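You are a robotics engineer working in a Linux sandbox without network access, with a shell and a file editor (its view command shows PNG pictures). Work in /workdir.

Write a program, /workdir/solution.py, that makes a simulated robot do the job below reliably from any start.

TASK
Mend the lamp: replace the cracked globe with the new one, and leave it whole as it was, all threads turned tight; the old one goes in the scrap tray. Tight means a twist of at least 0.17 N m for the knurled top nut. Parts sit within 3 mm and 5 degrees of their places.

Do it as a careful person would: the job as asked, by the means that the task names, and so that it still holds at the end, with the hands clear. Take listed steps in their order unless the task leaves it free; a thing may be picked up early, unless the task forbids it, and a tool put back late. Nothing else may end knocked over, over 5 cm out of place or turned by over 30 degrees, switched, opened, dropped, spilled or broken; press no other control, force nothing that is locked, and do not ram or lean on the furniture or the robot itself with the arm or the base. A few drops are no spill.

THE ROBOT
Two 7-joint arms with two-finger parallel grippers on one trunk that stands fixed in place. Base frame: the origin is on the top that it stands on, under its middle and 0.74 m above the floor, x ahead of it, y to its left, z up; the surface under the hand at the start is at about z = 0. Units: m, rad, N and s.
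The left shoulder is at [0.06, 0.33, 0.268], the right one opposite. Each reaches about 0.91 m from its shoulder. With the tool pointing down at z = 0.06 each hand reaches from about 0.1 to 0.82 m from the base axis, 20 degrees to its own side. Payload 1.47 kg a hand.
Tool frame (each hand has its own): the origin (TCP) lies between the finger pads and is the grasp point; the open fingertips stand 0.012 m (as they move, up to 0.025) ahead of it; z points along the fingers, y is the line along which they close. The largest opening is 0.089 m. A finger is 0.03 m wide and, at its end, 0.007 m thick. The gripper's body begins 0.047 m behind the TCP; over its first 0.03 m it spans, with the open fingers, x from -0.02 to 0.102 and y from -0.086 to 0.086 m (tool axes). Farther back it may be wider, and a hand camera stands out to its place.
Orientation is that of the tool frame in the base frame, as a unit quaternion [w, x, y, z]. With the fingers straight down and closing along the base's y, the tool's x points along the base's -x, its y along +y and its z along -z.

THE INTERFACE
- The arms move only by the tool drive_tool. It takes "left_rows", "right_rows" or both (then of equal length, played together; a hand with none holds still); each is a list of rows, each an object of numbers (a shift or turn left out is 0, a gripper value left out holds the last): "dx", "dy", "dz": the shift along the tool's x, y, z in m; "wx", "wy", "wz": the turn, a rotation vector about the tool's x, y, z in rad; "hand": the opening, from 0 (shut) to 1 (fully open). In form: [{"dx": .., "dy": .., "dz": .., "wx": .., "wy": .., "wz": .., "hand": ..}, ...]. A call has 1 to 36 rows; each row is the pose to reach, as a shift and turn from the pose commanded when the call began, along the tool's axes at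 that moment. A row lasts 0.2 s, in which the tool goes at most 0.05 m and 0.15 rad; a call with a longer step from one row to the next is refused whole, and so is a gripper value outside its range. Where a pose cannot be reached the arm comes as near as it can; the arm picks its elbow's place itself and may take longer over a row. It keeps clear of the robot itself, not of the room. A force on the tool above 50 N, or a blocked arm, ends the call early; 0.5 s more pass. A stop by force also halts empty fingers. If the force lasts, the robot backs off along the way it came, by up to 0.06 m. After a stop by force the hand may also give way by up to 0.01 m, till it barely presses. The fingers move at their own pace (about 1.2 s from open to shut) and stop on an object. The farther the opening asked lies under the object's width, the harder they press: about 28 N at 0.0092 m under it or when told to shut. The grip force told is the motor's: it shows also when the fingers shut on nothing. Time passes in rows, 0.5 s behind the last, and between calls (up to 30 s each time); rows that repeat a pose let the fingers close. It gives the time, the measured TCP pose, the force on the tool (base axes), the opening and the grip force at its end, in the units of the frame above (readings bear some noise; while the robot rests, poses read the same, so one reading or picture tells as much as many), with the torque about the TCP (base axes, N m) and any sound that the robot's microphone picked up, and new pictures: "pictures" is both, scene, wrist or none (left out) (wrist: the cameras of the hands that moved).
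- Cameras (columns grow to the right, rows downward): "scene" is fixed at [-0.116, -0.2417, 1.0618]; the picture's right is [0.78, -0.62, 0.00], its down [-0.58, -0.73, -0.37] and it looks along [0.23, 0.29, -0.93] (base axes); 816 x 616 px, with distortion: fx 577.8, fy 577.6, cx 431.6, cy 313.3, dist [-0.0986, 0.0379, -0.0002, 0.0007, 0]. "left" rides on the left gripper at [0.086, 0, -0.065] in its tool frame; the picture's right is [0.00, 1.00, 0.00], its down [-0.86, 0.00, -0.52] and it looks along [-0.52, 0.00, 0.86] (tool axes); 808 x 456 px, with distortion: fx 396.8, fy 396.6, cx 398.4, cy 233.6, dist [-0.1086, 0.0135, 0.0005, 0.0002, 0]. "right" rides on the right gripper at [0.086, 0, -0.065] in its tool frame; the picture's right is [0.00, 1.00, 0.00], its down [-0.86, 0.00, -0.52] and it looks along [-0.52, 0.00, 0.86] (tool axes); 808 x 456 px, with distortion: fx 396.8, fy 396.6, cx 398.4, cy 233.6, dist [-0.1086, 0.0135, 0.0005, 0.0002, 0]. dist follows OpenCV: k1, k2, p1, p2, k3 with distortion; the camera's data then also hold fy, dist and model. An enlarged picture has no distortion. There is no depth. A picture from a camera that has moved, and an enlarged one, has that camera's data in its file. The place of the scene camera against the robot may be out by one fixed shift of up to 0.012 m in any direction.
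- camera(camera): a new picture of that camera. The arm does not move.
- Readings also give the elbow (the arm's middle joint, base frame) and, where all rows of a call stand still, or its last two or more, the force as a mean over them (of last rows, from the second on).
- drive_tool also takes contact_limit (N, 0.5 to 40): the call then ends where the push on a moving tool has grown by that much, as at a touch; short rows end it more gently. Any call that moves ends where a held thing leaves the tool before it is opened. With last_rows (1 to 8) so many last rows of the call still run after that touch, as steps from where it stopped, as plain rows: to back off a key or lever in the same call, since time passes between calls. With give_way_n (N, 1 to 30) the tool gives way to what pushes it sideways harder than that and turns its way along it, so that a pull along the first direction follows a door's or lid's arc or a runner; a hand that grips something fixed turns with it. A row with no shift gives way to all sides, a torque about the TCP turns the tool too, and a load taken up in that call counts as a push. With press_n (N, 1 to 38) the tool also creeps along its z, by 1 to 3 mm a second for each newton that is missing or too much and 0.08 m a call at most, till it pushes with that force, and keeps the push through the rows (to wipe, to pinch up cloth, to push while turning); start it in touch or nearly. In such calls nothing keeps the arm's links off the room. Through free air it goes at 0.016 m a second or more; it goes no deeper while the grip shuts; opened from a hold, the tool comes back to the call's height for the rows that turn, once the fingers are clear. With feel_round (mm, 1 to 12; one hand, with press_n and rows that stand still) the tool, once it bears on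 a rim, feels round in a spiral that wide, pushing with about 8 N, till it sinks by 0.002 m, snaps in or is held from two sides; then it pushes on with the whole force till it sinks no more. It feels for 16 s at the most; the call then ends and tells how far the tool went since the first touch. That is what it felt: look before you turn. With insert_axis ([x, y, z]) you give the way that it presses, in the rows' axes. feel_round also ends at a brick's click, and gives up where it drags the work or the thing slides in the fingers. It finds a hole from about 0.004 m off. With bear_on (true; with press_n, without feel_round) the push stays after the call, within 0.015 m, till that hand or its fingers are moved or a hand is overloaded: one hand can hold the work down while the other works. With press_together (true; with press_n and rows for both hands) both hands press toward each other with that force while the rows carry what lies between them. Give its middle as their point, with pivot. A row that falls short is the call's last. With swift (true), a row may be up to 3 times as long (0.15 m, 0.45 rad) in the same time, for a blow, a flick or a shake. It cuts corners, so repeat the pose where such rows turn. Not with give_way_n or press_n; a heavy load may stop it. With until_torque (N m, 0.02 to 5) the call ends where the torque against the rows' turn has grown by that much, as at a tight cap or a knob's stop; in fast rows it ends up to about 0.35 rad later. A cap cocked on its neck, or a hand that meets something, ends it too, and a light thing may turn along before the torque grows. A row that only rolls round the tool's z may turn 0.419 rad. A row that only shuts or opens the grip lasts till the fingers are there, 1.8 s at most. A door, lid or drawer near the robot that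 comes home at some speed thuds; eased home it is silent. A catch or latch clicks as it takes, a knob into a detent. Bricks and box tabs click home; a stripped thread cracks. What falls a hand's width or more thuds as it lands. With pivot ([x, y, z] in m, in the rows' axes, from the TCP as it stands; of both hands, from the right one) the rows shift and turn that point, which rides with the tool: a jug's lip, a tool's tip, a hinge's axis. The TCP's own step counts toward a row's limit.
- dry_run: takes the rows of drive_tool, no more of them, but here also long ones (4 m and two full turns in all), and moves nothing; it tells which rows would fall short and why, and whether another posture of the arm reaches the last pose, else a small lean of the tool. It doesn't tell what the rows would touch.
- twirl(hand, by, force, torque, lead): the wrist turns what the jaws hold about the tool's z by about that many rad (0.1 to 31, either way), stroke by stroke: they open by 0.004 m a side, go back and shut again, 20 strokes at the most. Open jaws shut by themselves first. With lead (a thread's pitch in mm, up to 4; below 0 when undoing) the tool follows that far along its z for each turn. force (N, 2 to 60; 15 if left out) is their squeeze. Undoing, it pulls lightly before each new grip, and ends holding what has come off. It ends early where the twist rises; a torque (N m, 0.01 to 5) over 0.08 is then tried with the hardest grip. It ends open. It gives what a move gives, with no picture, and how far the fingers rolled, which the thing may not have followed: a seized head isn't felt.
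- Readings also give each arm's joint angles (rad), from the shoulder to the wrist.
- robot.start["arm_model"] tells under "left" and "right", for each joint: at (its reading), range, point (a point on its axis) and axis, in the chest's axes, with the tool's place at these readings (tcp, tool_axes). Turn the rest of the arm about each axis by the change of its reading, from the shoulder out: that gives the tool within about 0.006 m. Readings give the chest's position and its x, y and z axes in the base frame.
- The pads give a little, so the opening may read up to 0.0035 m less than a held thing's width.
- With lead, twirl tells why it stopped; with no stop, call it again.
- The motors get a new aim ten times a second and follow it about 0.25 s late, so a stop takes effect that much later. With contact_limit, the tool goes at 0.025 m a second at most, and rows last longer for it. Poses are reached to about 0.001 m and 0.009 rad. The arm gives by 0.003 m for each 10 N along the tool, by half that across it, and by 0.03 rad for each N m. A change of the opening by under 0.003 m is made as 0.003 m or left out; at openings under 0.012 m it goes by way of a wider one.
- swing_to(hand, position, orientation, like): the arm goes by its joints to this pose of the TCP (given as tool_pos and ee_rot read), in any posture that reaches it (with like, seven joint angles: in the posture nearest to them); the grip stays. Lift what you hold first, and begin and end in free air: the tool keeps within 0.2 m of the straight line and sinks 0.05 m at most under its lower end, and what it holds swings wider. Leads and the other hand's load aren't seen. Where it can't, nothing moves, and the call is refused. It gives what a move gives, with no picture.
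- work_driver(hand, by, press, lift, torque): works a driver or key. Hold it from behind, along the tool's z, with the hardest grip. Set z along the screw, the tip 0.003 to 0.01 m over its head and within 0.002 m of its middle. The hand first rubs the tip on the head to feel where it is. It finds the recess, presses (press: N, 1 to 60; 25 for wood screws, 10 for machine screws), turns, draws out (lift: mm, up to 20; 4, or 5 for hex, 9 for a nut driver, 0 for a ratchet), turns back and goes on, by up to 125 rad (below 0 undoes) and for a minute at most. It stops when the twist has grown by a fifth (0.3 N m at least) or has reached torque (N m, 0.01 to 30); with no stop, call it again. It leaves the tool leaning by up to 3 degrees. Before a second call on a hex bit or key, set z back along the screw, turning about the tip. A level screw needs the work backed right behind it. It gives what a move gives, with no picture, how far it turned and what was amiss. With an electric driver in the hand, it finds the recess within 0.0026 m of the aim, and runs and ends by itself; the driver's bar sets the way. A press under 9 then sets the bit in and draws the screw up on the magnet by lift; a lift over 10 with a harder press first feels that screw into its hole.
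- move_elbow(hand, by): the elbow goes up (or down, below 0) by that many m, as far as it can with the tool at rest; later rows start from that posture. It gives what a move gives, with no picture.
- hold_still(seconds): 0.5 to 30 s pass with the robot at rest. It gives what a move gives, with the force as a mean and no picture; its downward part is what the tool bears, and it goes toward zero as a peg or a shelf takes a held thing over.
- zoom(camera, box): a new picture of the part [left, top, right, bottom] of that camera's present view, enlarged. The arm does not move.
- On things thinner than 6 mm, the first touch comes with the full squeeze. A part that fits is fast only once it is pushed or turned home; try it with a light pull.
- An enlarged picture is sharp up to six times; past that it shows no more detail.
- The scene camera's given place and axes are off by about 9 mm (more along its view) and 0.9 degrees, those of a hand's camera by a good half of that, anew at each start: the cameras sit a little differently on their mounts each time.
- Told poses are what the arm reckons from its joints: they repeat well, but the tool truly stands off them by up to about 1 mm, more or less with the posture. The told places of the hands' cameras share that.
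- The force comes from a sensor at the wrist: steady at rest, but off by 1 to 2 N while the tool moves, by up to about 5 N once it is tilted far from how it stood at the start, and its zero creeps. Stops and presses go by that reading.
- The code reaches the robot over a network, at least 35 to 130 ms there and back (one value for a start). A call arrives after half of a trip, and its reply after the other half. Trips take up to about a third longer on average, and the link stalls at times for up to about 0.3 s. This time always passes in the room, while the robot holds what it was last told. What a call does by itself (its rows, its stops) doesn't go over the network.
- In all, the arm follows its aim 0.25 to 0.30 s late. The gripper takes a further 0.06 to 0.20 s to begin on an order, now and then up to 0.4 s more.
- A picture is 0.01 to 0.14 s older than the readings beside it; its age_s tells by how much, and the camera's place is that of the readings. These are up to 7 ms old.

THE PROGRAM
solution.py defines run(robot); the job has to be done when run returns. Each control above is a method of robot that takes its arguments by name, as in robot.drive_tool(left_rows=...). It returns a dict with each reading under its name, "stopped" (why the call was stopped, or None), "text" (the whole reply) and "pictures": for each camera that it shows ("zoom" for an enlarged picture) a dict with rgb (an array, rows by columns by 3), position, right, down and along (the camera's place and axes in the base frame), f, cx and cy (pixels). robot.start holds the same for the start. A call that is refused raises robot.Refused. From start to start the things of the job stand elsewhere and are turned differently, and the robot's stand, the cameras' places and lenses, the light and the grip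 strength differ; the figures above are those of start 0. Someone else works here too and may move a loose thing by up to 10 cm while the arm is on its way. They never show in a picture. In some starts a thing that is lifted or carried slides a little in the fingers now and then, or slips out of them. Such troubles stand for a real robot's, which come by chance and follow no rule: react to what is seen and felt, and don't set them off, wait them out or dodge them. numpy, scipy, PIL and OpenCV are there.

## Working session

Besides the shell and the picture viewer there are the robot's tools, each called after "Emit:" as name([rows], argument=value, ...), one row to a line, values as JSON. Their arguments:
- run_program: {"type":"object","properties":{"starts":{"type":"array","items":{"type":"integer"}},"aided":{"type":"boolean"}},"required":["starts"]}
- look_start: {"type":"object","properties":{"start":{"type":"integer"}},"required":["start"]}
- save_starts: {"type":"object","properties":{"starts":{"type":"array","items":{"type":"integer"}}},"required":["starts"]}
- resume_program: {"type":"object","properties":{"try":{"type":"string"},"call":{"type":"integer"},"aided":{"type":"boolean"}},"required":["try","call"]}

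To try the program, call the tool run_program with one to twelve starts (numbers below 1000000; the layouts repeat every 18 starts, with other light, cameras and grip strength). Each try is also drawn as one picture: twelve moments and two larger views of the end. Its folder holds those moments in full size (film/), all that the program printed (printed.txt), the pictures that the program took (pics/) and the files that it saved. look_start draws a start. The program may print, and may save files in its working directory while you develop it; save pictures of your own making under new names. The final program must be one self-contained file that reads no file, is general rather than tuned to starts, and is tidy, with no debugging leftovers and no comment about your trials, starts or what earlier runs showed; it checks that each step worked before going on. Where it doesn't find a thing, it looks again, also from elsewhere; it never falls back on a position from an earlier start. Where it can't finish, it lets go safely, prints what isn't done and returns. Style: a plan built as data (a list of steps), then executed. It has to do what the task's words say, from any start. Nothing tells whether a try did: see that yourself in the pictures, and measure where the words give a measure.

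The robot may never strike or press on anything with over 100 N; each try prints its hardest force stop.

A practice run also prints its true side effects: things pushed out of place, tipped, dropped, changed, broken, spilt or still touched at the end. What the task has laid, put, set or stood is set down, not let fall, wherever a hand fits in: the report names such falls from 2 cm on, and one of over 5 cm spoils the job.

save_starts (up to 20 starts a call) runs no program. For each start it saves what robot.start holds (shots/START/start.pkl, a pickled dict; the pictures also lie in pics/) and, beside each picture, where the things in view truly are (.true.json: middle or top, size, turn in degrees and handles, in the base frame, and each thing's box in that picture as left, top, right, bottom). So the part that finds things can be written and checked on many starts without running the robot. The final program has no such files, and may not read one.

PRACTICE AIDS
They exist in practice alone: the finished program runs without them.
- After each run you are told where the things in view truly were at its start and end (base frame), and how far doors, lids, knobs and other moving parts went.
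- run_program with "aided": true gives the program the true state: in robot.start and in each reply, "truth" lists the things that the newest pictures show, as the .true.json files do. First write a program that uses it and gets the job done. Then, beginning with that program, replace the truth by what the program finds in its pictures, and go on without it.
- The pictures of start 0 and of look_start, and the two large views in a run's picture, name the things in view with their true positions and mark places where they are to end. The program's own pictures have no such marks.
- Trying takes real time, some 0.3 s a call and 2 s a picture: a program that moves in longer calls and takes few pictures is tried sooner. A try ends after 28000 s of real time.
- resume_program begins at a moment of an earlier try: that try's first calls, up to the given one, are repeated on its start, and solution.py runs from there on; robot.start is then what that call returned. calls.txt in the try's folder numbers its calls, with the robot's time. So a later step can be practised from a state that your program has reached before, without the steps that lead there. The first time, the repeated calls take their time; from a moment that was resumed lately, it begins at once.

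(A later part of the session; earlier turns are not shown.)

Emit:
run_program(starts=[0,1,2,3,4,5,9,12,13,23,30,31], aided=true)

```text
start 0: the program ran to its end; ended at 22 s after 7 calls; force stops 0; side effects: none; picture: runs/022_start0/film.png
truly, at the start (base frame, m): new globe middle [0.056, -0.193, 0.04], turned -172.0 degrees; lamp shade middle [0.13, -0.05, 0.179], turned -90.0 degrees; vent cowl middle [0.13, -0.05, 0.207], turned -90.0 degrees; knurled top nut middle [0.13, -0.05, 0.224], turned -90.0 degrees; scrap tray top [0.231, 0.236, 0.004], turned -117.0 degrees; lamp leaflet middle [0.466, 0.205, 0.133], turned -90.0 degrees
truly, at the end (base frame, m): new globe middle [0.056, -0.193, 0.04], turned -172.0 degrees; lamp shade middle [0.13, -0.05, 0.179], turned -90.0 degrees; vent cowl middle [0.13, -0.05, 0.207], turned -90.0 degrees; knurled top nut middle [0.13, -0.05, 0.224], turned -90.0 degrees; scrap tray top [0.231, 0.236, 0.004], turned -117.0 degrees; lamp tank middle [0.13, -0.05, 0.112], turned -90.0 degrees; scrap tray middle [0.231, 0.236, 0.02], turned -117.0 degrees
==== step 0 find the lamp, the scrap tray and the new globe at call 0
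 hunt lamp 
    search lamp v[0, 1, 2] 0.75: 0.71[141 -63] 0.30[-39 -51] 0.30[-33 -57]
 hunt tray 
    search Tray v[0, 1, 2] 0.75: 0.56[225 249] 0.55[231 249] 0.51[225 249]
 hunt new globe 
    search new v[0, 1, 2] 0.75: 0.58[69 -207] 0.34[231 219] 0.16[615 357]
 travel left cost 1.8 roll -3.2
  #1 t12 l swing  p[140.4 -62.8 340.2] e[-0.6 0.2 0.2] r[-3 -1 -3] w88.9/0 F[0.2 -0.1 0.2] T0.00 q[0.91 -0.29 0.39 1.99 0.11 1.42 -2.55] <tank [130 -50 112] y-90 t0>
  #2 camera {'camera': 'left'}
    search lamp v[3] 0.15: 0.75[133 -56] 0.11[184 -11]
 calibrate left lamp 
  #3 t17 l rows19 wz-2.45  p[133.8 -55.7 282.7] e[0.3 -0.2 -0.3] r[0 -3 4] w88.9/0 F[0.1 0.2 -0.1] T0.00 q[0.56 -0.39 0.70 2.17 0.26 1.28 -0.21] <tray [231 236 20] y-117 t0>
  #4 camera {'camera': 'left'}
  #5 t20 l rows9 wz1.05  p[133.6 -55.8 339.8] e[0.1 -0.3 -0.2] r[-3 1 -1] w88.9/0 F[-0.1 0.0 0.0] T-0.01 q[0.75 -0.35 0.52 2.02 0.17 1.43 -1.20]
  #6 camera {'camera': 'left'}
    fit lamp v[3, 4, 5] foot[129.7 -50.4 0.0] d[-3.8 5.1 0.0] tilt[0 -0] found 0.93 mount[3.6 -6.0 -3.4 8.1 -4.2 -3.4]
find the lamp, the scrap tray and the new globe: the left camera is set
 recover 
  #7 camera {'camera': 'scene'}
    search lamp v[6] 0.06: 0.64[143 -61] 0.10[131 14]
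    search Tray v[0, 1, 2, 3, 4, 5, 6] 0.09: 0.64[229 254] 0.59[229 244] 0.54[223 250]
    search new v[0, 1, 2, 3, 4, 5, 6] 0.09: 0.74[55 -196] 0.16[13 -230] 0.10[100 -176]
==== step 1 stop at call 7
The lamp is mended.
real 100 cpu 16 sim 19.9 pics 7

start 1: the program ran to its end; ended at 25 s after 8 calls; force stops 0; side effects: none; picture: runs/022_start1/film.png
truly, at the start (base frame, m): new globe middle [0.28, -0.021, 0.04], turned 173.0 degrees; lamp shade middle [0.438, -0.198, 0.179], turned 135.0 degrees; vent cowl middle [0.438, -0.198, 0.207], turned 135.0 degrees; knurled top nut middle [0.438, -0.198, 0.224], turned 135.0 degrees; cracked globe middle [0.438, -0.198, 0.134], turned 135.0 degrees; scrap tray top [0.656, -0.302, 0.004], turned 162.0 degrees; lamp tank middle [0.438, -0.198, 0.112], turned 135.0 degrees
truly, at the end (base frame, m): new globe middle [0.28, -0.021, 0.04], turned 173.0 degrees; lamp shade middle [0.438, -0.198, 0.179], turned 135.0 degrees; vent cowl middle [0.438, -0.198, 0.207], turned 135.0 degrees; knurled top nut middle [0.438, -0.198, 0.224], turned 135.0 degrees; cracked globe middle [0.438, -0.198, 0.134], turned 135.0 degrees; scrap tray top [0.656, -0.302, 0.004], turned 162.0 degrees; lamp tank middle [0.438, -0.198, 0.112], turned 135.0 degrees; scrap tray middle [0.656, -0.302, 0.02], turned 162.0 degrees
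==== step 0 find the lamp, the scrap tray and the new globe at call 0
 hunt lamp 
    search lamp v[0, 1, 2] 0.75: 0.69[441 -195] 0.15[351 -501] 0.12[465 -267]
 hunt tray 
    search Tray v[0, 1, 2] 0.75: 0.60[681 -285] 0.53[669 -297] 0.48[669 -285]
 hunt new globe 
    search new v[0, 1, 2] 0.75: 0.88[273 -27] 0.21[645 -291] 0.16[477 -699]
 travel right cost 3.9 roll -3.2
  #1 t12 r swing  p[472.5 -252.6 400.2] e[0.2 0.0 0.2] r[3 2 2] w88.8/0 F[-0.3 -0.1 0.0] T0.00 q[0.63 -0.18 -0.39 1.73 -0.07 1.59 -1.07] <tray [656 -302 20] y162 t0>
  #2 t15 r swing  p[440.9 -194.8 339.7] e[-0.1 0.2 -0.3] r[0 2 -2] w88.8/0 F[-0.3 0.1 -0.4] T0.00 q[0.64 -0.26 -0.25 1.98 -0.07 1.41 0.54] like[0.72 -0.27 -0.33 1.98 -0.09 1.42 0.55]
  #3 camera {'camera': 'right'}
    search lamp v[3] 0.15: 0.75[442 -196] 0.11[410 -250]
 calibrate right lamp 
  #4 t20 r rows19 wz-2.45  p[442.7 -196.7 282.6] e[0.2 -0.2 -0.4] r[-2 1 4] w88.8/0 F[-0.1 0.0 -0.2] T0.00 q[0.99 -0.30 -0.57 2.14 -0.17 1.26 -1.83]
  #5 camera {'camera': 'right'}
  #6 t23 r rows11 wz1.40  p[442.4 -196.7 340.2] e[-0.1 -0.2 0.2] r[5 -2 -3] w88.8/0 F[-0.1 -0.2 -0.2] T0.00 q[0.76 -0.27 -0.37 1.98 -0.09 1.41 -0.49]
  #7 camera {'camera': 'right'}
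    fit lamp v[3, 4, 5] foot[438.1 -197.8 0.0] d[-4.4 -1.3 0.0] tilt[-0 0] found 0.92 mount[1.7 2.8 4.3 -4.8 1.1 0.4]
find the lamp, the scrap tray and the new globe: the right camera is set
 recover 
  #8 camera {'camera': 'scene'}
    search lamp v[6] 0.06: 0.62[455 -184]
    search Tray v[0, 1, 2, 3, 4, 5, 6] 0.09: 0.71[665 -299] 0.61[668 -296] 0.60[665 -302]
    search new v[0, 1, 2, 3, 4, 5, 6] 0.09: 0.82[277 -20]
==== step 1 stop at call 8
The lamp is mended.
real 101 cpu 15 sim 23.0 pics 7

start 2: the program ran to its end; ended at 23 s after 7 calls; force stops 0; side effects: none; picture: runs/022_start2/film.png
truly, at the start (base frame, m): new globe middle [0.407, 0.001, 0.04], turned 32.0 degrees; lamp shade middle [0.438, -0.198, 0.179], turned 135.0 degrees; vent cowl middle [0.438, -0.198, 0.207], turned 135.0 degrees; knurled top nut middle [0.438, -0.198, 0.224], turned 135.0 degrees; cracked globe middle [0.438, -0.198, 0.134], turned 135.0 degrees; scrap tray top [0.587, -0.428, 0.004], turned 137.0 degrees; lamp leaflet middle [0.31, -0.516, 0.133], turned 133.0 degrees; lamp tank middle [0.438, -0.198, 0.112], turned 135.0 degrees; scrap tray middle [0.587, -0.428, 0.02], turned 137.0 degrees
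truly, at the end (base frame, m): new globe middle [0.407, 0.001, 0.04], turned 32.0 degrees; lamp shade middle [0.438, -0.198, 0.179], turned 135.0 degrees; vent cowl middle [0.438, -0.198, 0.207], turned 135.0 degrees; knurled top nut middle [0.438, -0.198, 0.224], turned 135.0 degrees; cracked globe middle [0.438, -0.198, 0.134], turned 135.0 degrees; scrap tray top [0.587, -0.428, 0.004], turned 137.0 degrees; lamp tank middle [0.438, -0.198, 0.112], turned 135.0 degrees; lamp leaflet middle [0.31, -0.516, 0.133], turned 133.0 degrees; scrap tray middle [0.587, -0.428, 0.02], turned 137.0 degrees
==== step 0 find the lamp, the scrap tray and the new globe at call 0
 hunt lamp 
    search lamp v[0, 1, 2] 0.75: 0.67[447 -207] 0.28[231 -393] 0.13[147 -405]
 hunt tray 
    search Tray v[0, 1, 2] 0.75: 0.66[585 -429] 0.48[621 -429] 0.44[597 -441]
 hunt new globe 
    search new v[0, 1, 2] 0.75: 0.79[411 -3] 0.24[561 -423] 0.16[153 -555]
 travel right cost 1.5 roll -3.2
  #1 t10 r swing  p[446.9 -207.7 339.7] e[-0.1 -0.7 -0.3] r[-0 0 1] w88.8/0 F[0.0 0.1 -0.1] T-0.01 q[-0.57 -0.35 0.73 1.97 0.23 1.44 2.36]
  #2 camera {'camera': 'right'}
    search lamp v[3] 0.15: 0.65[445 -202]
 calibrate right lamp 
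  #3 t16 r rows19 wz-2.45  p[445.8 -202.3 283.6] e[0.3 0.2 0.6] r[4 0 1] w88.8/0 F[0.1 0.2 -0.1] T0.00 q[-0.16 -0.27 0.42 2.13 0.12 1.26 0.04]
  #4 camera {'camera': 'right'}
  #5 t21 r rows17 wz-2.10  p[445.9 -202.6 340.8] e[0.4 -0.1 0.8] r[3 -3 0] w88.8/0 F[0.1 0.5 -0.3] T0.00 q[0.11 -0.25 0.18 1.98 0.05 1.41 -2.00]
  #6 camera {'camera': 'right'}
    fit lamp v[3, 4, 5] foot[438.1 -198.6 -0.0] d[-7.4 3.9 -0.0] tilt[0 0] found 0.92 mount[10.0 1.7 -11.7 -3.7 -2.2 -2.4]
find the lamp, the scrap tray and the new globe: the right camera is set
 recover 
  #7 camera {'camera': 'scene'}
    search lamp v[6] 0.06: 0.69[428 -191]
    search Tray v[0, 1, 2, 3, 4, 5, 6] 0.09: 0.68[592 -434] 0.65[589 -434] 0.55[595 -434]
    search new v[0, 1, 2, 3, 4, 5, 6] 0.09: 0.87[406 2]
==== step 1 stop at call 7
The lamp is mended.
real 93 cpu 14 sim 20.8 pics 7

start 3: the program ran to its end; ended at 22 s after 8 calls; force stops 0; side effects: none; picture: runs/022_start3/film.png
truly, at the start (base frame, m): new globe middle [0.225, -0.158, 0.04], turned 179.0 degrees; lamp shade middle [0.13, -0.05, 0.179], turned -90.0 degrees; vent cowl middle [0.13, -0.05, 0.207], turned -90.0 degrees; knurled top nut middle [0.13, -0.05, 0.224], turned -90.0 degrees; cracked globe middle [0.13, -0.05, 0.134], turned -90.0 degrees; scrap tray top [0.138, 0.143, 0.004], turned -70.0 degrees; lamp leaflet middle [0.394, 0.146, 0.133], turned -89.0 degrees
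truly, at the end (base frame, m): new globe middle [0.225, -0.158, 0.04], turned 179.0 degrees; lamp shade middle [0.13, -0.05, 0.179], turned -90.0 degrees; vent cowl middle [0.13, -0.05, 0.207], turned -90.0 degrees; knurled top nut middle [0.13, -0.05, 0.224], turned -90.0 degrees; cracked globe middle [0.13, -0.05, 0.134], turned -90.0 degrees; scrap tray top [0.138, 0.143, 0.004], turned -70.0 degrees; lamp tank middle [0.13, -0.05, 0.112], turned -90.0 degrees; scrap tray middle [0.138, 0.143, 0.02], turned -70.0 degrees; lamp leaflet middle [0.394, 0.146, 0.133], turned -89.0 degrees
==== step 0 find the lamp, the scrap tray and the new globe at call 0
 hunt lamp 
    search lamp v[0, 1, 2] 0.75: 0.64[117 -63] 0.19[201 27] 0.15[351 21]
 hunt tray 
    search Tray v[0, 1, 2] 0.75: 0.49[93 117] 0.48[105 147] 0.45[135 141]
 hunt new globe 
    search new v[0, 1, 2] 0.75: 1.04[195 -189] 0.20[93 63] 0.16[87 27]
 travel left cost 2.2 roll -3.2
  #1 t11 l swing  p[256.0 18.8 468.0] e[0.2 -0.1 -0.3] r[-2 -2 4] w88.8/0 F[-0.1 0.3 0.1] T0.01 q[0.80 -0.27 0.17 1.62 0.04 1.79 -1.96]
  #2 t12 l swing  p[116.6 -62.9 340.0] e[-0.4 0.1 0.0] r[3 -3 -2] w88.8/0 F[0.0 0.0 -0.2] T0.00 q[1.28 -0.28 0.12 2.00 0.03 1.42 -2.23] <tank [130 -50 112] y-90 t0> <tray [138 143 20] y-70 t0>
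  #3 camera {'camera': 'left'}
    search lamp v[3] 0.15: 0.61[128 -34] 0.16[88 28] 0.13[130 -107]
 calibrate left lamp 
  #4 t17 l rows19 wz-2.45  p[128.0 -34.5 282.9] e[0.5 -0.0 -0.1] r[1 2 4] w88.8/0 F[0.2 0.1 -0.3] T0.01 q[0.90 -0.40 0.42 2.24 0.17 1.28 0.05]
  #5 camera {'camera': 'left'}
  #6 t20 l rows11 wz-1.40  p[127.2 -34.1 340.4] e[-0.3 0.4 0.4] r[0 0 3] w88.8/0 F[0.2 0.1 -0.3] T-0.01 q[0.64 -0.46 0.58 2.08 0.25 1.46 1.37]
  #7 camera {'camera': 'left'}
    fit lamp v[3, 4, 5] foot[129.4 -50.0 0.0] d[1.9 -15.5 0.0] tilt[0 -0] found 0.92 mount[-6.0 4.2 21.1 -9.0 -8.8 -3.5]
find the lamp, the scrap tray and the new globe: the left camera is set
 recover 
  #8 camera {'camera': 'scene'}
    search lamp v[6] 0.06: 0.65[119 -60] 0.20[200 24] 0.13[83 -3]
    search Tray v[0, 1, 2, 3, 4, 5, 6] 0.09: 0.65[139 149] 0.58[124 154] 0.55[124 152]
    search new v[0, 1, 2, 3, 4, 5, 6] 0.09: 0.84[224 -160]
==== step 1 stop at call 8
The lamp is mended.
real 82 cpu 15 sim 20.2 pics 7

start 4: the program ran to its end; ended at 24 s after 7 calls; force stops 0; side effects: none; picture: runs/022_start4/film.png
truly, at the start (base frame, m): new globe middle [0.287, 0.029, 0.04], turned 143.0 degrees; lamp shade middle [0.438, -0.198, 0.179], turned 135.0 degrees; vent cowl middle [0.438, -0.198, 0.207], turned 135.0 degrees; knurled top nut middle [0.438, -0.198, 0.224], turned 135.0 degrees; cracked globe middle [0.438, -0.198, 0.134], turned 135.0 degrees; scrap tray top [0.642, -0.438, 0.004], turned 106.0 degrees; lamp leaflet middle [0.521, -0.655, 0.133], turned 129.0 degrees; scrap tray middle [0.642, -0.438, 0.02], turned 106.0 degrees; lamp tank middle [0.438, -0.198, 0.112], turned 135.0 degrees
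truly, at the end (base frame, m): new globe middle [0.287, 0.029, 0.04], turned 143.0 degrees; lamp shade middle [0.438, -0.198, 0.179], turned 135.0 degrees; vent cowl middle [0.438, -0.198, 0.207], turned 135.0 degrees; knurled top nut middle [0.438, -0.198, 0.224], turned 135.0 degrees; cracked globe middle [0.438, -0.198, 0.134], turned 135.0 degrees; scrap tray top [0.642, -0.438, 0.004], turned 106.0 degrees; lamp tank middle [0.438, -0.198, 0.112], turned 135.0 degrees
==== step 0 find the lamp, the scrap tray and the new globe at call 0
 hunt lamp 
    search lamp v[0, 1, 2] 0.75: 0.68[441 -201] 0.12[441 -525] 0.12[279 -141]
 hunt tray 
    search Tray v[0, 1, 2] 0.75: 0.60[651 -429] 0.54[651 -435] 0.49[651 -423]
 hunt new globe 
    search new v[0, 1, 2] 0.75: 0.75[285 27] 0.22[627 -417] 0.15[915 -345]
 travel right cost 2.0 roll -3.2
  #1 t14 r swing  p[440.6 -200.5 339.8] e[-0.4 0.5 -0.2] r[-0 -3 -1] w88.9/0 F[0.0 0.2 0.0] T0.00 q[-0.57 -0.38 0.73 1.98 0.25 1.44 1.86]
  #2 camera {'camera': 'right'}
    search lamp v[3] 0.15: 0.73[430 -196] 0.11[370 -170] 0.10[536 -173]
 calibrate right lamp 
  #3 t19 r rows19 wz-2.45  p[430.6 -196.0 283.3] e[0.1 0.5 0.3] r[-3 1 0] w88.9/0 F[0.0 0.0 -0.2] T0.00 q[-0.11 -0.31 0.40 2.17 0.12 1.26 -0.45]
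  #4 camera {'camera': 'right'}
  #5 t22 r rows14 wz-1.75  p[430.9 -196.6 340.4] e[0.4 -0.1 0.4] r[2 -5 6] w88.9/0 F[0.0 0.1 -0.2] T0.00 q[0.11 -0.30 0.20 2.02 0.06 1.41 -2.16]
  #6 camera {'camera': 'right'}
    fit lamp v[3, 4, 5] foot[437.7 -197.5 -0.0] d[7.2 -1.0 -0.0] tilt[-0 -0] found 0.96 mount[-1.5 1.0 0.6 -3.1 -9.6 -5.7]
find the lamp, the scrap tray and the new globe: the right camera is set
 recover 
  #7 camera {'camera': 'scene'}
    search lamp v[6] 0.06: 0.63[427 -202]
    search Tray v[0, 1, 2, 3, 4, 5, 6] 0.09: 0.71[647 -436] 0.61[647 -436] 0.58[647 -436]
    search new v[0, 1, 2, 3, 4, 5, 6] 0.09: 0.86[290 32]
==== step 1 stop at call 7
The lamp is mended.
real 97 cpu 17 sim 22.4 pics 7

start 5: the program ran to its end; ended at 28 s after 8 calls; force stops 0; side effects: none; picture: runs/022_start5/film.png
truly, at the start (base frame, m): new globe middle [-0.003, -0.195, 0.04], turned -37.0 degrees; lamp shade middle [0.13, -0.15, 0.179], turned -90.0 degrees; vent cowl middle [0.13, -0.15, 0.207], turned -90.0 degrees; knurled top nut middle [0.13, -0.15, 0.224], turned -90.0 degrees; scrap tray top [0.242, 0.165, 0.004], turned -79.0 degrees; lamp leaflet middle [0.511, -0.009, 0.133], turned -89.0 degrees
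truly, at the end (base frame, m): new globe middle [-0.003, -0.195, 0.04], turned -37.0 degrees; lamp shade middle [0.13, -0.15, 0.179], turned -90.0 degrees; vent cowl middle [0.13, -0.15, 0.207], turned -90.0 degrees; knurled top nut middle [0.13, -0.15, 0.224], turned -90.0 degrees; scrap tray top [0.242, 0.165, 0.004], turned -79.0 degrees; lamp tank middle [0.13, -0.15, 0.112], turned -90.0 degrees
==== step 0 find the lamp, the scrap tray and the new globe at call 0
 hunt lamp 
    search lamp v[0, 1, 2] 0.75: 0.40[141 -135] 0.19[525 -177] 0.16[141 -219]
 hunt tray 
    search Tray v[0, 1, 2] 0.75: 0.59[231 153] 0.52[237 153] 0.51[225 141]
 hunt new globe 
    search new v[0, 1, 2] 0.75: 0.74[-9 -201] 0.21[237 165] 0.18[27 -273]
 travel left cost 13.0 roll -3.2
  #1 t16 r swing  p[317.5 -221.5 550.4] e[-0.5 -0.3 0.4] r[1 -2 3] w88.8/0 F[-0.1 -0.2 -0.2] T0.00 q[0.39 -0.37 0.01 1.42 0.01 2.09 2.29]
  #2 t17 l swing  p[140.9 -135.4 340.1] e[-0.1 -0.4 0.1] r[6 -2 2] w88.8/0 F[0.1 -0.1 0.1] T-0.01 q[1.00 -0.02 0.40 1.74 0.01 1.42 -2.44] like[1.24 -0.02 0.15 1.75 0.00 1.42 -2.44] <tank [130 -150 112] y-90 t0>
  #3 camera {'camera': 'left'}
    search lamp v[3] 0.15: 0.71[130 -154] 0.12[178 -104] 0.11[196 -128]
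 calibrate left lamp 
  #4 t22 l rows19 wz-2.45  p[130.4 -154.9 282.5] e[-0.1 -0.4 -0.5] r[2 -4 1] w88.8/0 F[-0.1 0.2 -0.1] T0.00 q[0.99 0.04 0.45 1.83 -0.02 1.27 0.06] <tray [242 165 20] y-79 t0>
  #5 camera {'camera': 'left'}
  #6 t26 l rows14 wz-1.75  p[130.5 -154.3 340.3] e[-0.0 0.2 0.3] r[-2 2 3] w88.8/0 F[-0.1 -0.2 -0.2] T0.00 q[1.00 0.04 0.43 1.68 -0.01 1.43 1.81]
  #7 camera {'camera': 'left'}
    fit lamp v[3, 4, 5] foot[129.0 -148.8 -0.0] d[-1.5 5.7 -0.0] tilt[0 -0] found 0.93 mount[-2.3 -2.2 -1.8 5.2 0.6 1.9]
find the lamp, the scrap tray and the new globe: the left camera is set
 recover 
  #8 camera {'camera': 'scene'}
    search lamp v[6] 0.06: 0.36[125 -156] 0.14[134 -231]
    search Tray v[0, 1, 2, 3, 4, 5, 6] 0.09: 0.65[238 164] 0.64[242 166] 0.56[260 164]
    search new v[0, 1, 2, 3, 4, 5, 6] 0.09: 0.79[-5 -194]
==== step 1 stop at call 8
The lamp is mended.
real 99 cpu 19 sim 26.0 pics 7

start 9: the program ran to its end; ended at 24 s after 7 calls; force stops 0; side effects: none; picture: runs/022_start9/film.png
truly, at the start (base frame, m): new globe middle [0.391, 0.502, 0.04], turned 16.0 degrees; lamp shade middle [0.42, 0.3, 0.179], turned 90.0 degrees; vent cowl middle [0.42, 0.3, 0.207], turned 90.0 degrees; knurled top nut middle [0.42, 0.3, 0.224], turned 90.0 degrees; cracked globe middle [0.42, 0.3, 0.134], turned 90.0 degrees; scrap tray top [0.47, 0.04, 0.004], turned 128.0 degrees; lamp leaflet middle [0.218, 0.022, 0.133], turned 96.0 degrees; scrap tray middle [0.47, 0.04, 0.02], turned 128.0 degrees; lamp tank middle [0.42, 0.3, 0.112], turned 90.0 degrees
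truly, at the end (base frame, m): new globe middle [0.391, 0.502, 0.04], turned 16.0 degrees; lamp shade middle [0.42, 0.3, 0.179], turned 90.0 degrees; vent cowl middle [0.42, 0.3, 0.207], turned 90.0 degrees; knurled top nut middle [0.42, 0.3, 0.224], turned 90.0 degrees; cracked globe middle [0.42, 0.3, 0.134], turned 90.0 degrees; scrap tray top [0.47, 0.04, 0.004], turned 128.0 degrees; lamp tank middle [0.42, 0.3, 0.112], turned 90.0 degrees; lamp leaflet middle [0.218, 0.022, 0.133], turned 96.0 degrees; scrap tray middle [0.47, 0.04, 0.02], turned 128.0 degrees
==== step 0 find the lamp, the scrap tray and the new globe at call 0
 hunt lamp 
    search lamp v[0, 1, 2] 0.75: 0.69[423 303] 0.14[309 153] 0.10[63 -213]
 hunt tray 
    search Tray v[0, 1, 2] 0.75: 0.70[459 27] 0.50[453 27] 0.50[447 15]
 hunt new globe 
    search new v[0, 1, 2] 0.75: 0.74[387 513] 0.31[-21 -405] 0.31[15 -345]
 travel left cost 3.8 roll -3.2
  #1 t15 l swing  p[422.8 302.8 339.4] e[-0.2 -0.2 -0.6] r[2 1 1] w88.7/0 F[-0.3 0.0 0.0] T0.00 q[-0.05 -0.39 0.10 2.10 0.04 1.43 -0.50]
  #2 camera {'camera': 'left'}
    search lamp v[3] 0.15: 0.66[422 296] 0.12[274 154] 0.11[316 160]
 calibrate left lamp 
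  #3 t20 l rows19 wz-2.45  p[421.3 295.4 283.4] e[-0.2 -0.1 0.4] r[4 -1 1] w88.7/0 F[0.2 0.4 -0.2] T-0.01 q[-0.48 -0.45 0.49 2.26 0.21 1.29 1.81]
  #4 camera {'camera': 'left'}
  #5 t22 l rows9 wz1.05  p[421.5 295.6 340.2] e[0.0 0.1 0.2] r[1 -2 -2] w88.7/0 F[-0.1 -0.2 0.0] T-0.01 q[-0.28 -0.41 0.30 2.10 0.12 1.44 0.83]
  #6 camera {'camera': 'left'}
    fit lamp v[3, 4, 5] foot[420.5 299.9 -0.0] d[-1.0 4.4 -0.0] tilt[-0 -0] found 0.94 mount[-0.6 4.1 -9.2 -2.0 1.0 0.7]
find the lamp, the scrap tray and the new globe: the left camera is set
 recover 
  #7 camera {'camera': 'scene'}
    search lamp v[6] 0.06: 0.60[407 286] 0.11[464 388]
    search Tray v[0, 1, 2, 3, 4, 5, 6] 0.09: 0.67[470 34] 0.60[470 32] 0.56[466 32]
    search new v[0, 1, 2, 3, 4, 5, 6] 0.09: 0.85[388 506]
==== step 1 stop at call 7
The lamp is mended.
real 92 cpu 15 sim 22.4 pics 7

start 12: the program ran to its end; ended at 34 s after 11 calls; force stops 0; side effects: none; picture: runs/022_start12/film.png
truly, at the start (base frame, m): new globe middle [0.187, 0.182, 0.04], turned 122.0 degrees; lamp shade middle [0.07, 0.15, 0.179], turned 90.0 degrees; vent cowl middle [0.07, 0.15, 0.207], turned 90.0 degrees; knurled top nut middle [0.07, 0.15, 0.224], turned 90.0 degrees; cracked globe middle [0.07, 0.15, 0.134], turned 90.0 degrees; scrap tray top [0.157, -0.071, 0.004], turned 107.0 degrees; scrap tray middle [0.157, -0.071, 0.02], turned 107.0 degrees
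truly, at the end (base frame, m): new globe middle [0.187, 0.182, 0.04], turned 122.0 degrees; lamp shade middle [0.07, 0.15, 0.179], turned 90.0 degrees; vent cowl middle [0.07, 0.15, 0.207], turned 90.0 degrees; knurled top nut middle [0.07, 0.15, 0.224], turned 90.0 degrees; cracked globe middle [0.07, 0.15, 0.134], turned 90.0 degrees; scrap tray top [0.157, -0.071, 0.004], turned 107.0 degrees; lamp tank middle [0.07, 0.15, 0.112], turned 90.0 degrees; lamp leaflet middle [-0.196, 0.009, 0.133], turned 93.0 degrees; scrap tray middle [0.157, -0.071, 0.02], turned 107.0 degrees
==== step 0 find the lamp, the scrap tray and the new globe at call 0
 hunt lamp 
    search lamp v[0, 1, 2] 0.75: 0.63[99 183] 0.26[-21 333] 0.26[-15 333]
 hunt tray 
    search Tray v[0, 1, 2] 0.75: 0.54[159 -57] 0.44[135 -51] 0.43[165 -57]
 hunt new globe 
    search new v[0, 1, 2] 0.75: 0.76[201 195] 0.26[171 -81] 0.16[-159 -213]
 travel right cost 28.4 roll -3.2
  #1 t14 l swing  p[332.2 251.5 550.4] e[-0.5 -0.2 0.4] r[8 -3 -3] w88.7/0 F[-0.4 0.1 0.0] T0.00 q[-0.09 -0.37 0.23 1.41 0.09 2.09 2.60]
  #2 t17 l swing  p[55.6 137.5 550.4] e[0.2 -0.3 0.4] r[1 2 -2] w88.7/0 F[0.1 0.3 0.3] T-0.01 q[2.13 -0.63 -0.21 1.56 -0.15 2.20 2.44] like[2.21 -0.64 -0.23 1.56 -0.17 2.20 2.49]
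  #3 t19 l swing  p[-8.3 190.8 399.5] e[0.1 0.4 -0.5] r[-2 -4 -1] w88.7/0 F[0.0 0.0 0.3] T0.00 q[2.21 -1.02 -0.07 2.27 -0.06 1.89 2.06] like[2.27 -1.03 -0.09 2.27 -0.08 1.90 2.10] <tank [70 150 112] y90 t0> <leaf [-196 9 133] y93 t0>
  #4 t20 l swing  p[-146.7 140.7 399.5] e[-0.2 -0.1 -0.5] r[-0 -4 -4] w88.7/0 F[0.1 0.1 -0.1] T0.00 q[2.32 -0.63 0.05 2.10 0.03 1.67 2.26] like[2.40 -0.63 -0.00 2.10 -0.00 1.67 2.30]
  #5 t24 r swing  p[99.1 183.0 339.9] e[0.1 0.0 -0.1] r[3 -3 1] w88.7/0 F[0.0 -0.1 -0.2] T0.00 q[1.67 0.13 -0.19 1.57 0.02 1.44 0.77] like[1.75 0.13 -0.27 1.57 0.04 1.45 0.76]
  #6 camera {'camera': 'right'}
    search lamp v[3] 0.15: 0.55[67 152] 0.14[70 74] 0.11[115 94]
 calibrate right lamp 
  #7 t29 r rows19 wz-2.45  p[67.6 151.0 282.5] e[0.1 -0.5 -0.5] r[2 -2 -0] w88.7/0 F[-0.2 -0.1 -0.1] T-0.01 q[1.56 0.01 -0.00 1.87 -0.00 1.26 -1.61]
  #8 camera {'camera': 'right'}
  #9 t32 r rows9 wz1.05  p[67.8 151.5 340.0] e[0.3 -0.0 -0.0] r[3 1 0] w88.7/0 F[0.0 0.4 -0.2] T0.00 q[1.52 0.01 0.03 1.71 0.00 1.42 -0.56]
  #10 camera {'camera': 'right'}
    fit lamp v[3, 4, 5] foot[69.9 150.8 0.0] d[2.4 -0.7 0.0] tilt[0 0] found 0.94 mount[2.9 -0.4 -0.2 -2.0 6.7 5.6]
find the lamp, the scrap tray and the new globe: the right camera is set
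 recover 
  #11 camera {'camera': 'scene'}
    search lamp v[6] 0.06: 0.60[80 167] 0.13[158 68]
    search Tray v[0, 1, 2, 3, 4, 5, 6] 0.09: 0.68[151 -74] 0.59[157 -74] 0.57[154 -74]
    search new v[0, 1, 2, 3, 4, 5, 6] 0.09: 0.72[187 182]
==== step 1 stop at call 11
The lamp is mended.
real 105 cpu 18 sim 32.1 pics 7

start 13: the program ran to its end; ended at 27 s after 9 calls; force stops 0; side effects: none; picture: runs/022_start13/film.png
truly, at the start (base frame, m): new globe middle [0.203, -0.129, 0.04], turned 165.0 degrees; lamp shade middle [0.22, -0.3, 0.179], turned 90.0 degrees; vent cowl middle [0.22, -0.3, 0.207], turned 90.0 degrees; knurled top nut middle [0.22, -0.3, 0.224], turned 90.0 degrees; scrap tray top [0.195, -0.609, 0.004], turned 100.0 degrees; lamp tank middle [0.22, -0.3, 0.112], turned 90.0 degrees
truly, at the end (base frame, m): new globe middle [0.203, -0.129, 0.04], turned 165.0 degrees; lamp shade middle [0.22, -0.3, 0.179], turned 90.0 degrees; vent cowl middle [0.22, -0.3, 0.207], turned 90.0 degrees; knurled top nut middle [0.22, -0.3, 0.224], turned 90.0 degrees; scrap tray top [0.195, -0.609, 0.004], turned 100.0 degrees; lamp tank middle [0.22, -0.3, 0.112], turned 90.0 degrees; scrap tray middle [0.195, -0.609, 0.02], turned 100.0 degrees
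 t17 l swing  p[224.7 -285.0 279.5] e[-0.3 -0.0 -0.5] r[-1 6 -2] w88.8/0 F[-0.5 -0.2 0.0] T-0.01 q[1.28 0.62 0.04 1.02 -0.02 1.50 -1.02] <tray [195 -609 20] y100 t0>
  #4 camera {'camera': 'left'}
    search lamp v[3] 0.15: 0.77[217 -299] 0.13[181 -248] 0.11[220 -377]
 calibrate left lamp 
  #5 t22 l rows19 wz-2.45  p[217.5 -298.6 283.0] e[0.0 -0.1 0.0] r[-2 2 0] w88.8/0 F[-0.3 0.5 -0.1] T0.00 q[1.49 0.71 -0.33 0.90 0.21 1.56 1.35]
  #6 camera {'camera': 'left'}
  #7 t25 l rows9 wz1.05  p[217.7 -299.1 280.5] e[0.2 -0.6 0.5] r[2 -1 -1] w88.8/0 F[-0.5 -0.3 -0.1] T-0.01 q[1.43 0.70 -0.20 0.90 0.13 1.55 0.34]
  #8 camera {'camera': 'left'}
    fit lamp v[3, 4, 5] foot[219.7 -300.5 0.0] d[2.2 -2.0 0.0] tilt[0 -0] found 0.89 mount[-3.5 -2.6 7.4 4.1 -1.4 -0.2]
find the lamp, the scrap tray and the new globe: the left camera is set
 recover 
  #9 t27 l rows2 wz-0.00  p[217.0 -298.0 329.4] e[-0.5 0.5 -10.6] r[-3 -1 1] w88.8/0 F[-0.5 -0.2 -0.2] T0.00 q[1.36 0.91 -0.17 0.38 0.14 1.85 0.36] left hand out of reach, approached as far as the arm can: row 2 (row 2: the arm is stretched; short by 0.011 m and 0.0 rad)
Traceback (most recent call last):
  File "solution.py", line 1433, in run
    step(job, *arguments)
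    ~~~~^^^^^^^^^^^^^^^^^
  File "solution.py", line 1526, in g
    return step(job, *a)
  File "solution.py", line 1083, in survey
    self.sight(station.arm, 'lamp')
    ~~~~~~~~~~^^^^^^^^^^^^^^^^^^^^^
  File "solution.py", line 939, in sight
    raise Moved(f'the {arm.side} camera is set')
<run_path>.Moved: the left camera is set

During handling of the above exception, another exception occurred:

Traceback (most recent call last):
  File "solution.py", line 1539, in run
    _run(proxy)
    ~~~~^^^^^^^
  File "solution.py", line 1437, in run
    job.recover(trouble)
    ~~~~~~~~~~~^^^^^^^^^
  File "solution.py", line 1503, in g
    return f(self, *a, **k)
  File "solution.py", line 1408, in recover
    self.rise(arm)
    ~~~~~~~~~^^^^^
  File "solution.py", line 1054, in rise
    arm.rise_to(height)
    ~~~~~~~~~~~^^^^^^^^
  File "solution.py", line 806, in rise_to
    return self.drive(np.r_[self.aim[0][:2], height], **options)
           ~~~~~~~~~~^^^^^^^^^^^^^^^^^^^^^^^^^^^^^^^^^^^^^^^^^^^
  File "solution.py", line 802, in drive
    self.check_arrival()
    ~~~~~~~~~~~~~~~~~~^^
  File "solution.py", line 791, in check_arrival
    raise Trouble(f'the {self.side} arm fell short')
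<run_path>.Trouble: the left arm fell short

real 97 cpu 14 sim 27.3 pics 6

start 23: the program ran to its end; ended at 28 s after 10 calls; force stops 0; side effects: none; picture: runs/022_start23/film.png
truly, at the start (base frame, m): new globe middle [-0.003, -0.195, 0.04], turned -37.0 degrees; lamp shade middle [0.13, -0.15, 0.179], turned -90.0 degrees; vent cowl middle [0.13, -0.15, 0.207], turned -90.0 degrees; knurled top nut middle [0.13, -0.15, 0.224], turned -90.0 degrees; scrap tray top [0.242, 0.165, 0.004], turned -79.0 degrees; lamp leaflet middle [0.511, -0.009, 0.133], turned -89.0 degrees; lamp tank middle [0.13, -0.15, 0.112], turned -90.0 degrees
truly, at the end (base frame, m): new globe middle [-0.003, -0.195, 0.04], turned -37.0 degrees; lamp shade middle [0.13, -0.15, 0.179], turned -90.0 degrees; vent cowl middle [0.13, -0.15, 0.207], turned -90.0 degrees; knurled top nut middle [0.13, -0.15, 0.224], turned -90.0 degrees; scrap tray top [0.242, 0.165, 0.004], turned -79.0 degrees; lamp tank middle [0.13, -0.15, 0.112], turned -90.0 degrees
==== step 0 find the lamp, the scrap tray and the new globe at call 0
 hunt lamp 
    search lamp v[0, 1, 2] 0.75: 0.66[147 -141] 0.21[531 -135] 0.17[633 201]
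 hunt tray 
    search Tray v[0, 1, 2] 0.75: 0.70[255 177] 0.56[255 177] 0.51[237 165]
 hunt new globe 
    search new v[0, 1, 2] 0.75: 0.52[21 -183] 0.33[735 129] 0.27[243 141]
 travel left cost 12.7 roll -3.2
  #1 t13 r swing  p[261.6 -479.1 460.1] e[0.4 0.0 -0.3] r[-3 -3 -4] w88.8/0 F[0.0 0.0 -0.1] T0.00 q[-1.12 -0.68 0.25 1.92 0.16 1.88 2.71]
  #2 t14 r swing  p[301.8 -455.2 549.6] e[0.1 -0.5 -0.4] r[-0 0 -1] w88.8/0 F[0.1 0.1 0.1] T0.00 q[-0.59 -0.39 0.07 1.44 0.03 2.09 2.57]
  #3 t16 r swing  p[318.2 -220.4 550.3] e[0.3 0.5 0.3] r[2 1 3] w88.8/0 F[-0.2 -0.4 0.0] T-0.01 q[0.39 -0.36 0.01 1.42 0.00 2.09 2.29]
  #4 t17 l swing  p[146.9 -141.2 339.2] e[-0.1 -0.2 -0.8] r[5 -3 3] w88.8/0 F[0.3 -0.3 0.4] T0.01 q[0.99 0.01 0.40 1.71 -0.01 1.43 -2.27]
  #5 camera {'camera': 'left'}
    search lamp v[3] 0.15: 0.74[124 -160] 0.13[178 -110] 0.13[55 -173]
 calibrate left lamp 
  #6 t22 l rows19 wz-2.45  p[124.1 -160.1 282.3] e[-0.4 0.4 -0.7] r[4 2 -3] w88.8/0 F[0.3 0.5 0.6] T0.00 q[1.02 0.06 0.43 1.82 -0.03 1.27 0.24] <tray [242 165 20] y-79 t0>
  #7 camera {'camera': 'left'}
  #8 t26 l rows14 wz-1.75  p[124.1 -160.2 339.7] e[-0.4 0.3 -0.3] r[-2 -1 -1] w88.8/0 F[0.5 0.4 0.1] T-0.01 q[1.05 0.06 0.41 1.66 -0.02 1.43 1.99]
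  #9 camera {'camera': 'left'}
    fit lamp v[3, 4, 5] foot[129.9 -150.7 0.0] d[5.4 9.8 0.0] tilt[0 0] found 0.91 mount[3.7 -4.5 2.9 -4.9 -1.8 -4.1]
find the lamp, the scrap tray and the new globe: the left camera is set
 recover 
  #10 camera {'camera': 'scene'}
    search lamp v[6] 0.06: 0.61[155 -140]
    search Tray v[0, 1, 2, 3, 4, 5, 6] 0.09: 0.72[238 169] 0.69[242 166] 0.61[238 169]
    search new v[0, 1, 2, 3, 4, 5, 6] 0.09: 0.73[-8 -196]
==== step 1 stop at call 10
The lamp is mended.
real 95 cpu 18 sim 26.2 pics 7

start 30: the program ran to its end; ended at 33 s after 10 calls; force stops 0; side effects: none; picture: runs/022_start30/film.png
truly, at the start (base frame, m): new globe middle [0.187, 0.182, 0.04], turned 122.0 degrees; lamp shade middle [0.07, 0.15, 0.179], turned 90.0 degrees; vent cowl middle [0.07, 0.15, 0.207], turned 90.0 degrees; knurled top nut middle [0.07, 0.15, 0.224], turned 90.0 degrees; scrap tray top [0.157, -0.071, 0.004], turned 107.0 degrees
truly, at the end (base frame, m): new globe middle [0.187, 0.182, 0.04], turned 122.0 degrees; lamp shade middle [0.07, 0.15, 0.179], turned 90.0 degrees; vent cowl middle [0.07, 0.15, 0.207], turned 90.0 degrees; knurled top nut middle [0.07, 0.15, 0.224], turned 90.0 degrees; scrap tray top [0.157, -0.071, 0.004], turned 107.0 degrees; lamp tank middle [0.07, 0.15, 0.112], turned 90.0 degrees; lamp leaflet middle [-0.196, 0.009, 0.133], turned 93.0 degrees; scrap tray middle [0.157, -0.071, 0.02], turned 107.0 degrees
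==== step 0 find the lamp, the scrap tray and the new globe at call 0
 hunt lamp 
    search lamp v[0, 1, 2] 0.75: 0.67[45 183] 0.25[45 69] 0.20[-87 -33]
 hunt tray 
    search Tray v[0, 1, 2] 0.75: 0.57[147 -57] 0.47[159 -69] 0.47[123 -51]
 hunt new globe 
    search new v[0, 1, 2] 0.75: 0.67[177 195] 0.19[681 -429] 0.15[129 177]
 travel right cost 30.6 roll -3.2
  #1 t14 l swing  p[391.2 360.0 550.1] e[0.2 0.4 0.1] r[0 -0 4] w88.8/0 F[0.6 0.0 0.0] T0.00 q[0.24 -0.21 -0.25 1.28 -0.06 2.07 1.85]
  #2 t17 l swing  p[111.7 196.4 550.3] e[-0.0 -0.1 0.3] r[-1 -4 -2] w88.8/0 F[0.4 -0.3 -0.2] T0.00 q[2.21 -0.81 -0.24 1.59 -0.25 2.33 2.54] like[2.15 -0.80 -0.23 1.60 -0.23 2.31 2.50]
  #3 t19 l swing  p[-145.1 140.8 550.7] e[1.4 -0.1 0.7] r[-4 2 0] w88.8/0 F[0.3 -0.3 -0.2] T0.00 q[2.29 -0.37 0.07 1.42 0.03 2.09 2.26] like[2.40 -0.37 0.00 1.42 0.00 2.09 2.30]
  #4 t24 r swing  p[45.2 183.0 340.1] e[0.2 0.0 0.1] r[-2 -0 1] w88.8/0 F[-0.1 0.1 -0.1] T0.00 q[1.68 0.12 -0.08 1.57 0.01 1.45 1.27] like[1.77 0.12 -0.18 1.57 0.02 1.45 1.26] <tank [70 150 112] y90 t0> <leaf [-196 9 133] y93 t0> <tray [157 -71 20] y107 t0>
  #5 camera {'camera': 'right'}
    search lamp v[3] 0.15: 0.67[70 152] 0.17[88 76] 0.11[13 184]
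 calibrate right lamp 
  #6 t29 r rows19 wz-2.45  p[70.7 151.7 282.8] e[0.2 0.2 -0.2] r[0 -0 3] w88.8/0 F[-0.1 0.3 -0.1] T0.01 q[1.51 0.01 0.04 1.87 -0.00 1.26 -1.23]
  #7 camera {'camera': 'right'}
  #8 t32 r rows11 wz-1.40  p[70.3 151.4 340.6] e[-0.2 -0.1 0.6] r[2 1 2] w88.8/0 F[-0.1 0.1 -0.4] T0.00 q[1.46 0.01 0.09 1.71 0.00 1.42 -2.63]
  #9 camera {'camera': 'right'}
    fit lamp v[3, 4, 5] foot[69.8 150.5 -0.0] d[-0.7 -1.0 -0.0] tilt[-0 -0] found 0.91 mount[-1.8 -2.7 -2.5 6.5 1.8 1.8]
find the lamp, the scrap tray and the new globe: the right camera is set
 recover 
  #10 camera {'camera': 'scene'}
    search lamp v[6] 0.06: 0.66[62 164] 0.17[65 92]
    search Tray v[0, 1, 2, 3, 4, 5, 6] 0.09: 0.70[160 -76] 0.59[158 -76] 0.58[158 -76]
    search new v[0, 1, 2, 3, 4, 5, 6] 0.09: 0.64[188 184]
==== step 1 stop at call 10
The lamp is mended.
real 105 cpu 17 sim 31.8 pics 7

start 31: the program ran to its end; ended at 29 s after 9 calls; force stops 0; side effects: none; picture: runs/022_start31/film.png
truly, at the start (base frame, m): new globe middle [0.203, -0.129, 0.04], turned 165.0 degrees; lamp shade middle [0.22, -0.3, 0.179], turned 90.0 degrees; vent cowl middle [0.22, -0.3, 0.207], turned 90.0 degrees; knurled top nut middle [0.22, -0.3, 0.224], turned 90.0 degrees; cracked globe middle [0.22, -0.3, 0.134], turned 90.0 degrees; scrap tray top [0.195, -0.609, 0.004], turned 100.0 degrees; lamp tank middle [0.22, -0.3, 0.112], turned 90.0 degrees
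truly, at the end (base frame, m): new globe middle [0.203, -0.129, 0.04], turned 165.0 degrees; lamp shade middle [0.22, -0.3, 0.179], turned 90.0 degrees; vent cowl middle [0.22, -0.3, 0.207], turned 90.0 degrees; knurled top nut middle [0.22, -0.3, 0.224], turned 90.0 degrees; cracked globe middle [0.22, -0.3, 0.134], turned 90.0 degrees; scrap tray top [0.195, -0.609, 0.004], turned 100.0 degrees; lamp tank middle [0.22, -0.3, 0.112], turned 90.0 degrees; scrap tray middle [0.195, -0.609, 0.02], turned 100.0 degrees
y [195 -609 20] y100 t0>
  #7 camera {'camera': 'left'}
  #8 t28 l rows11 wz-1.40  p[226.3 -300.1 323.5] e[-0.2 1.4 -16.5] r[-4 -4 -379] w88.9/0 F[0.2 -0.3 0.1] T0.00 q[1.38 0.92 -0.33 0.39 0.27 1.84 2.37] left hand out of reach, approached as far as the arm can: row 9 (row 9: the arm is stretched; short by 0.006 m and 0.122 rad)
find the lamp, the scrap tray and the new globe: the left arm fell short
 recover 
  #9 t29 l rows1 wz0.00  p[225.8 -298.7 324.3] e[-0.5 1.4 -15.7] r[2 1 -3] w88.9/0 F[0.0 0.0 0.0] T0.01 q[1.39 0.88 -0.28 0.47 0.22 1.81 2.37] left hand out of reach, approached as far as the arm can: row 1 (row 1: the arm is stretched; short by 0.015 m and 0.0 rad)
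Traceback (most recent call last):
  File "solution.py", line 1433, in run
    step(job, *arguments)
    ~~~~^^^^^^^^^^^^^^^^^
  File "solution.py", line 1526, in g
    return step(job, *a)
  File "solution.py", line 1083, in survey
    self.sight(station.arm, 'lamp')
    ~~~~~~~~~~^^^^^^^^^^^^^^^^^^^^^
  File "solution.py", line 938, in sight
    self.calibrate(arm, name, view)
    ~~~~~~~~~~~~~~^^^^^^^^^^^^^^^^^
  File "solution.py", line 1503, in g
    return f(self, *a, **k)
  File "solution.py", line 969, in calibrate
    arm.drive(place, arm.aim[1] @ turned(roll * UP))
    ~~~~~~~~~^^^^^^^^^^^^^^^^^^^^^^^^^^^^^^^^^^^^^^^
  File "solution.py", line 802, in drive
    self.check_arrival()
    ~~~~~~~~~~~~~~~~~~^^
  File "solution.py", line 791, in check_arrival
    raise Trouble(f'the {self.side} arm fell short')
<run_path>.Trouble: the left arm fell short

During handling of the above exception, another exception occurred:

Traceback (most recent call last):
  File "solution.py", line 1539, in run
    _run(proxy)
    ~~~~^^^^^^^
  File "solution.py", line 1437, in run
    job.recover(trouble)
    ~~~~~~~~~~~^^^^^^^^^
  File "solution.py", line 1503, in g
    return f(self, *a, **k)
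  File "solution.py", line 1408, in recover
    self.rise(arm)
    ~~~~~~~~~^^^^^
  File "solution.py", line 1054, in rise
    arm.rise_to(height)
    ~~~~~~~~~~~^^^^^^^^
  File "solution.py", line 806, in rise_to
    return self.drive(np.r_[self.aim[0][:2], height], **options)
           ~~~~~~~~~~^^^^^^^^^^^^^^^^^^^^^^^^^^^^^^^^^^^^^^^^^^^
  File "solution.py", line 802, in drive
    self.check_arrival()
    ~~~~~~~~~~~~~~~~~~^^
  File "solution.py", line 791, in check_arrival
    raise Trouble(f'the {self.side} arm fell short')
<run_path>.Trouble: the left arm fell short

real 93 cpu 13 sim 28.6 pics 5
```

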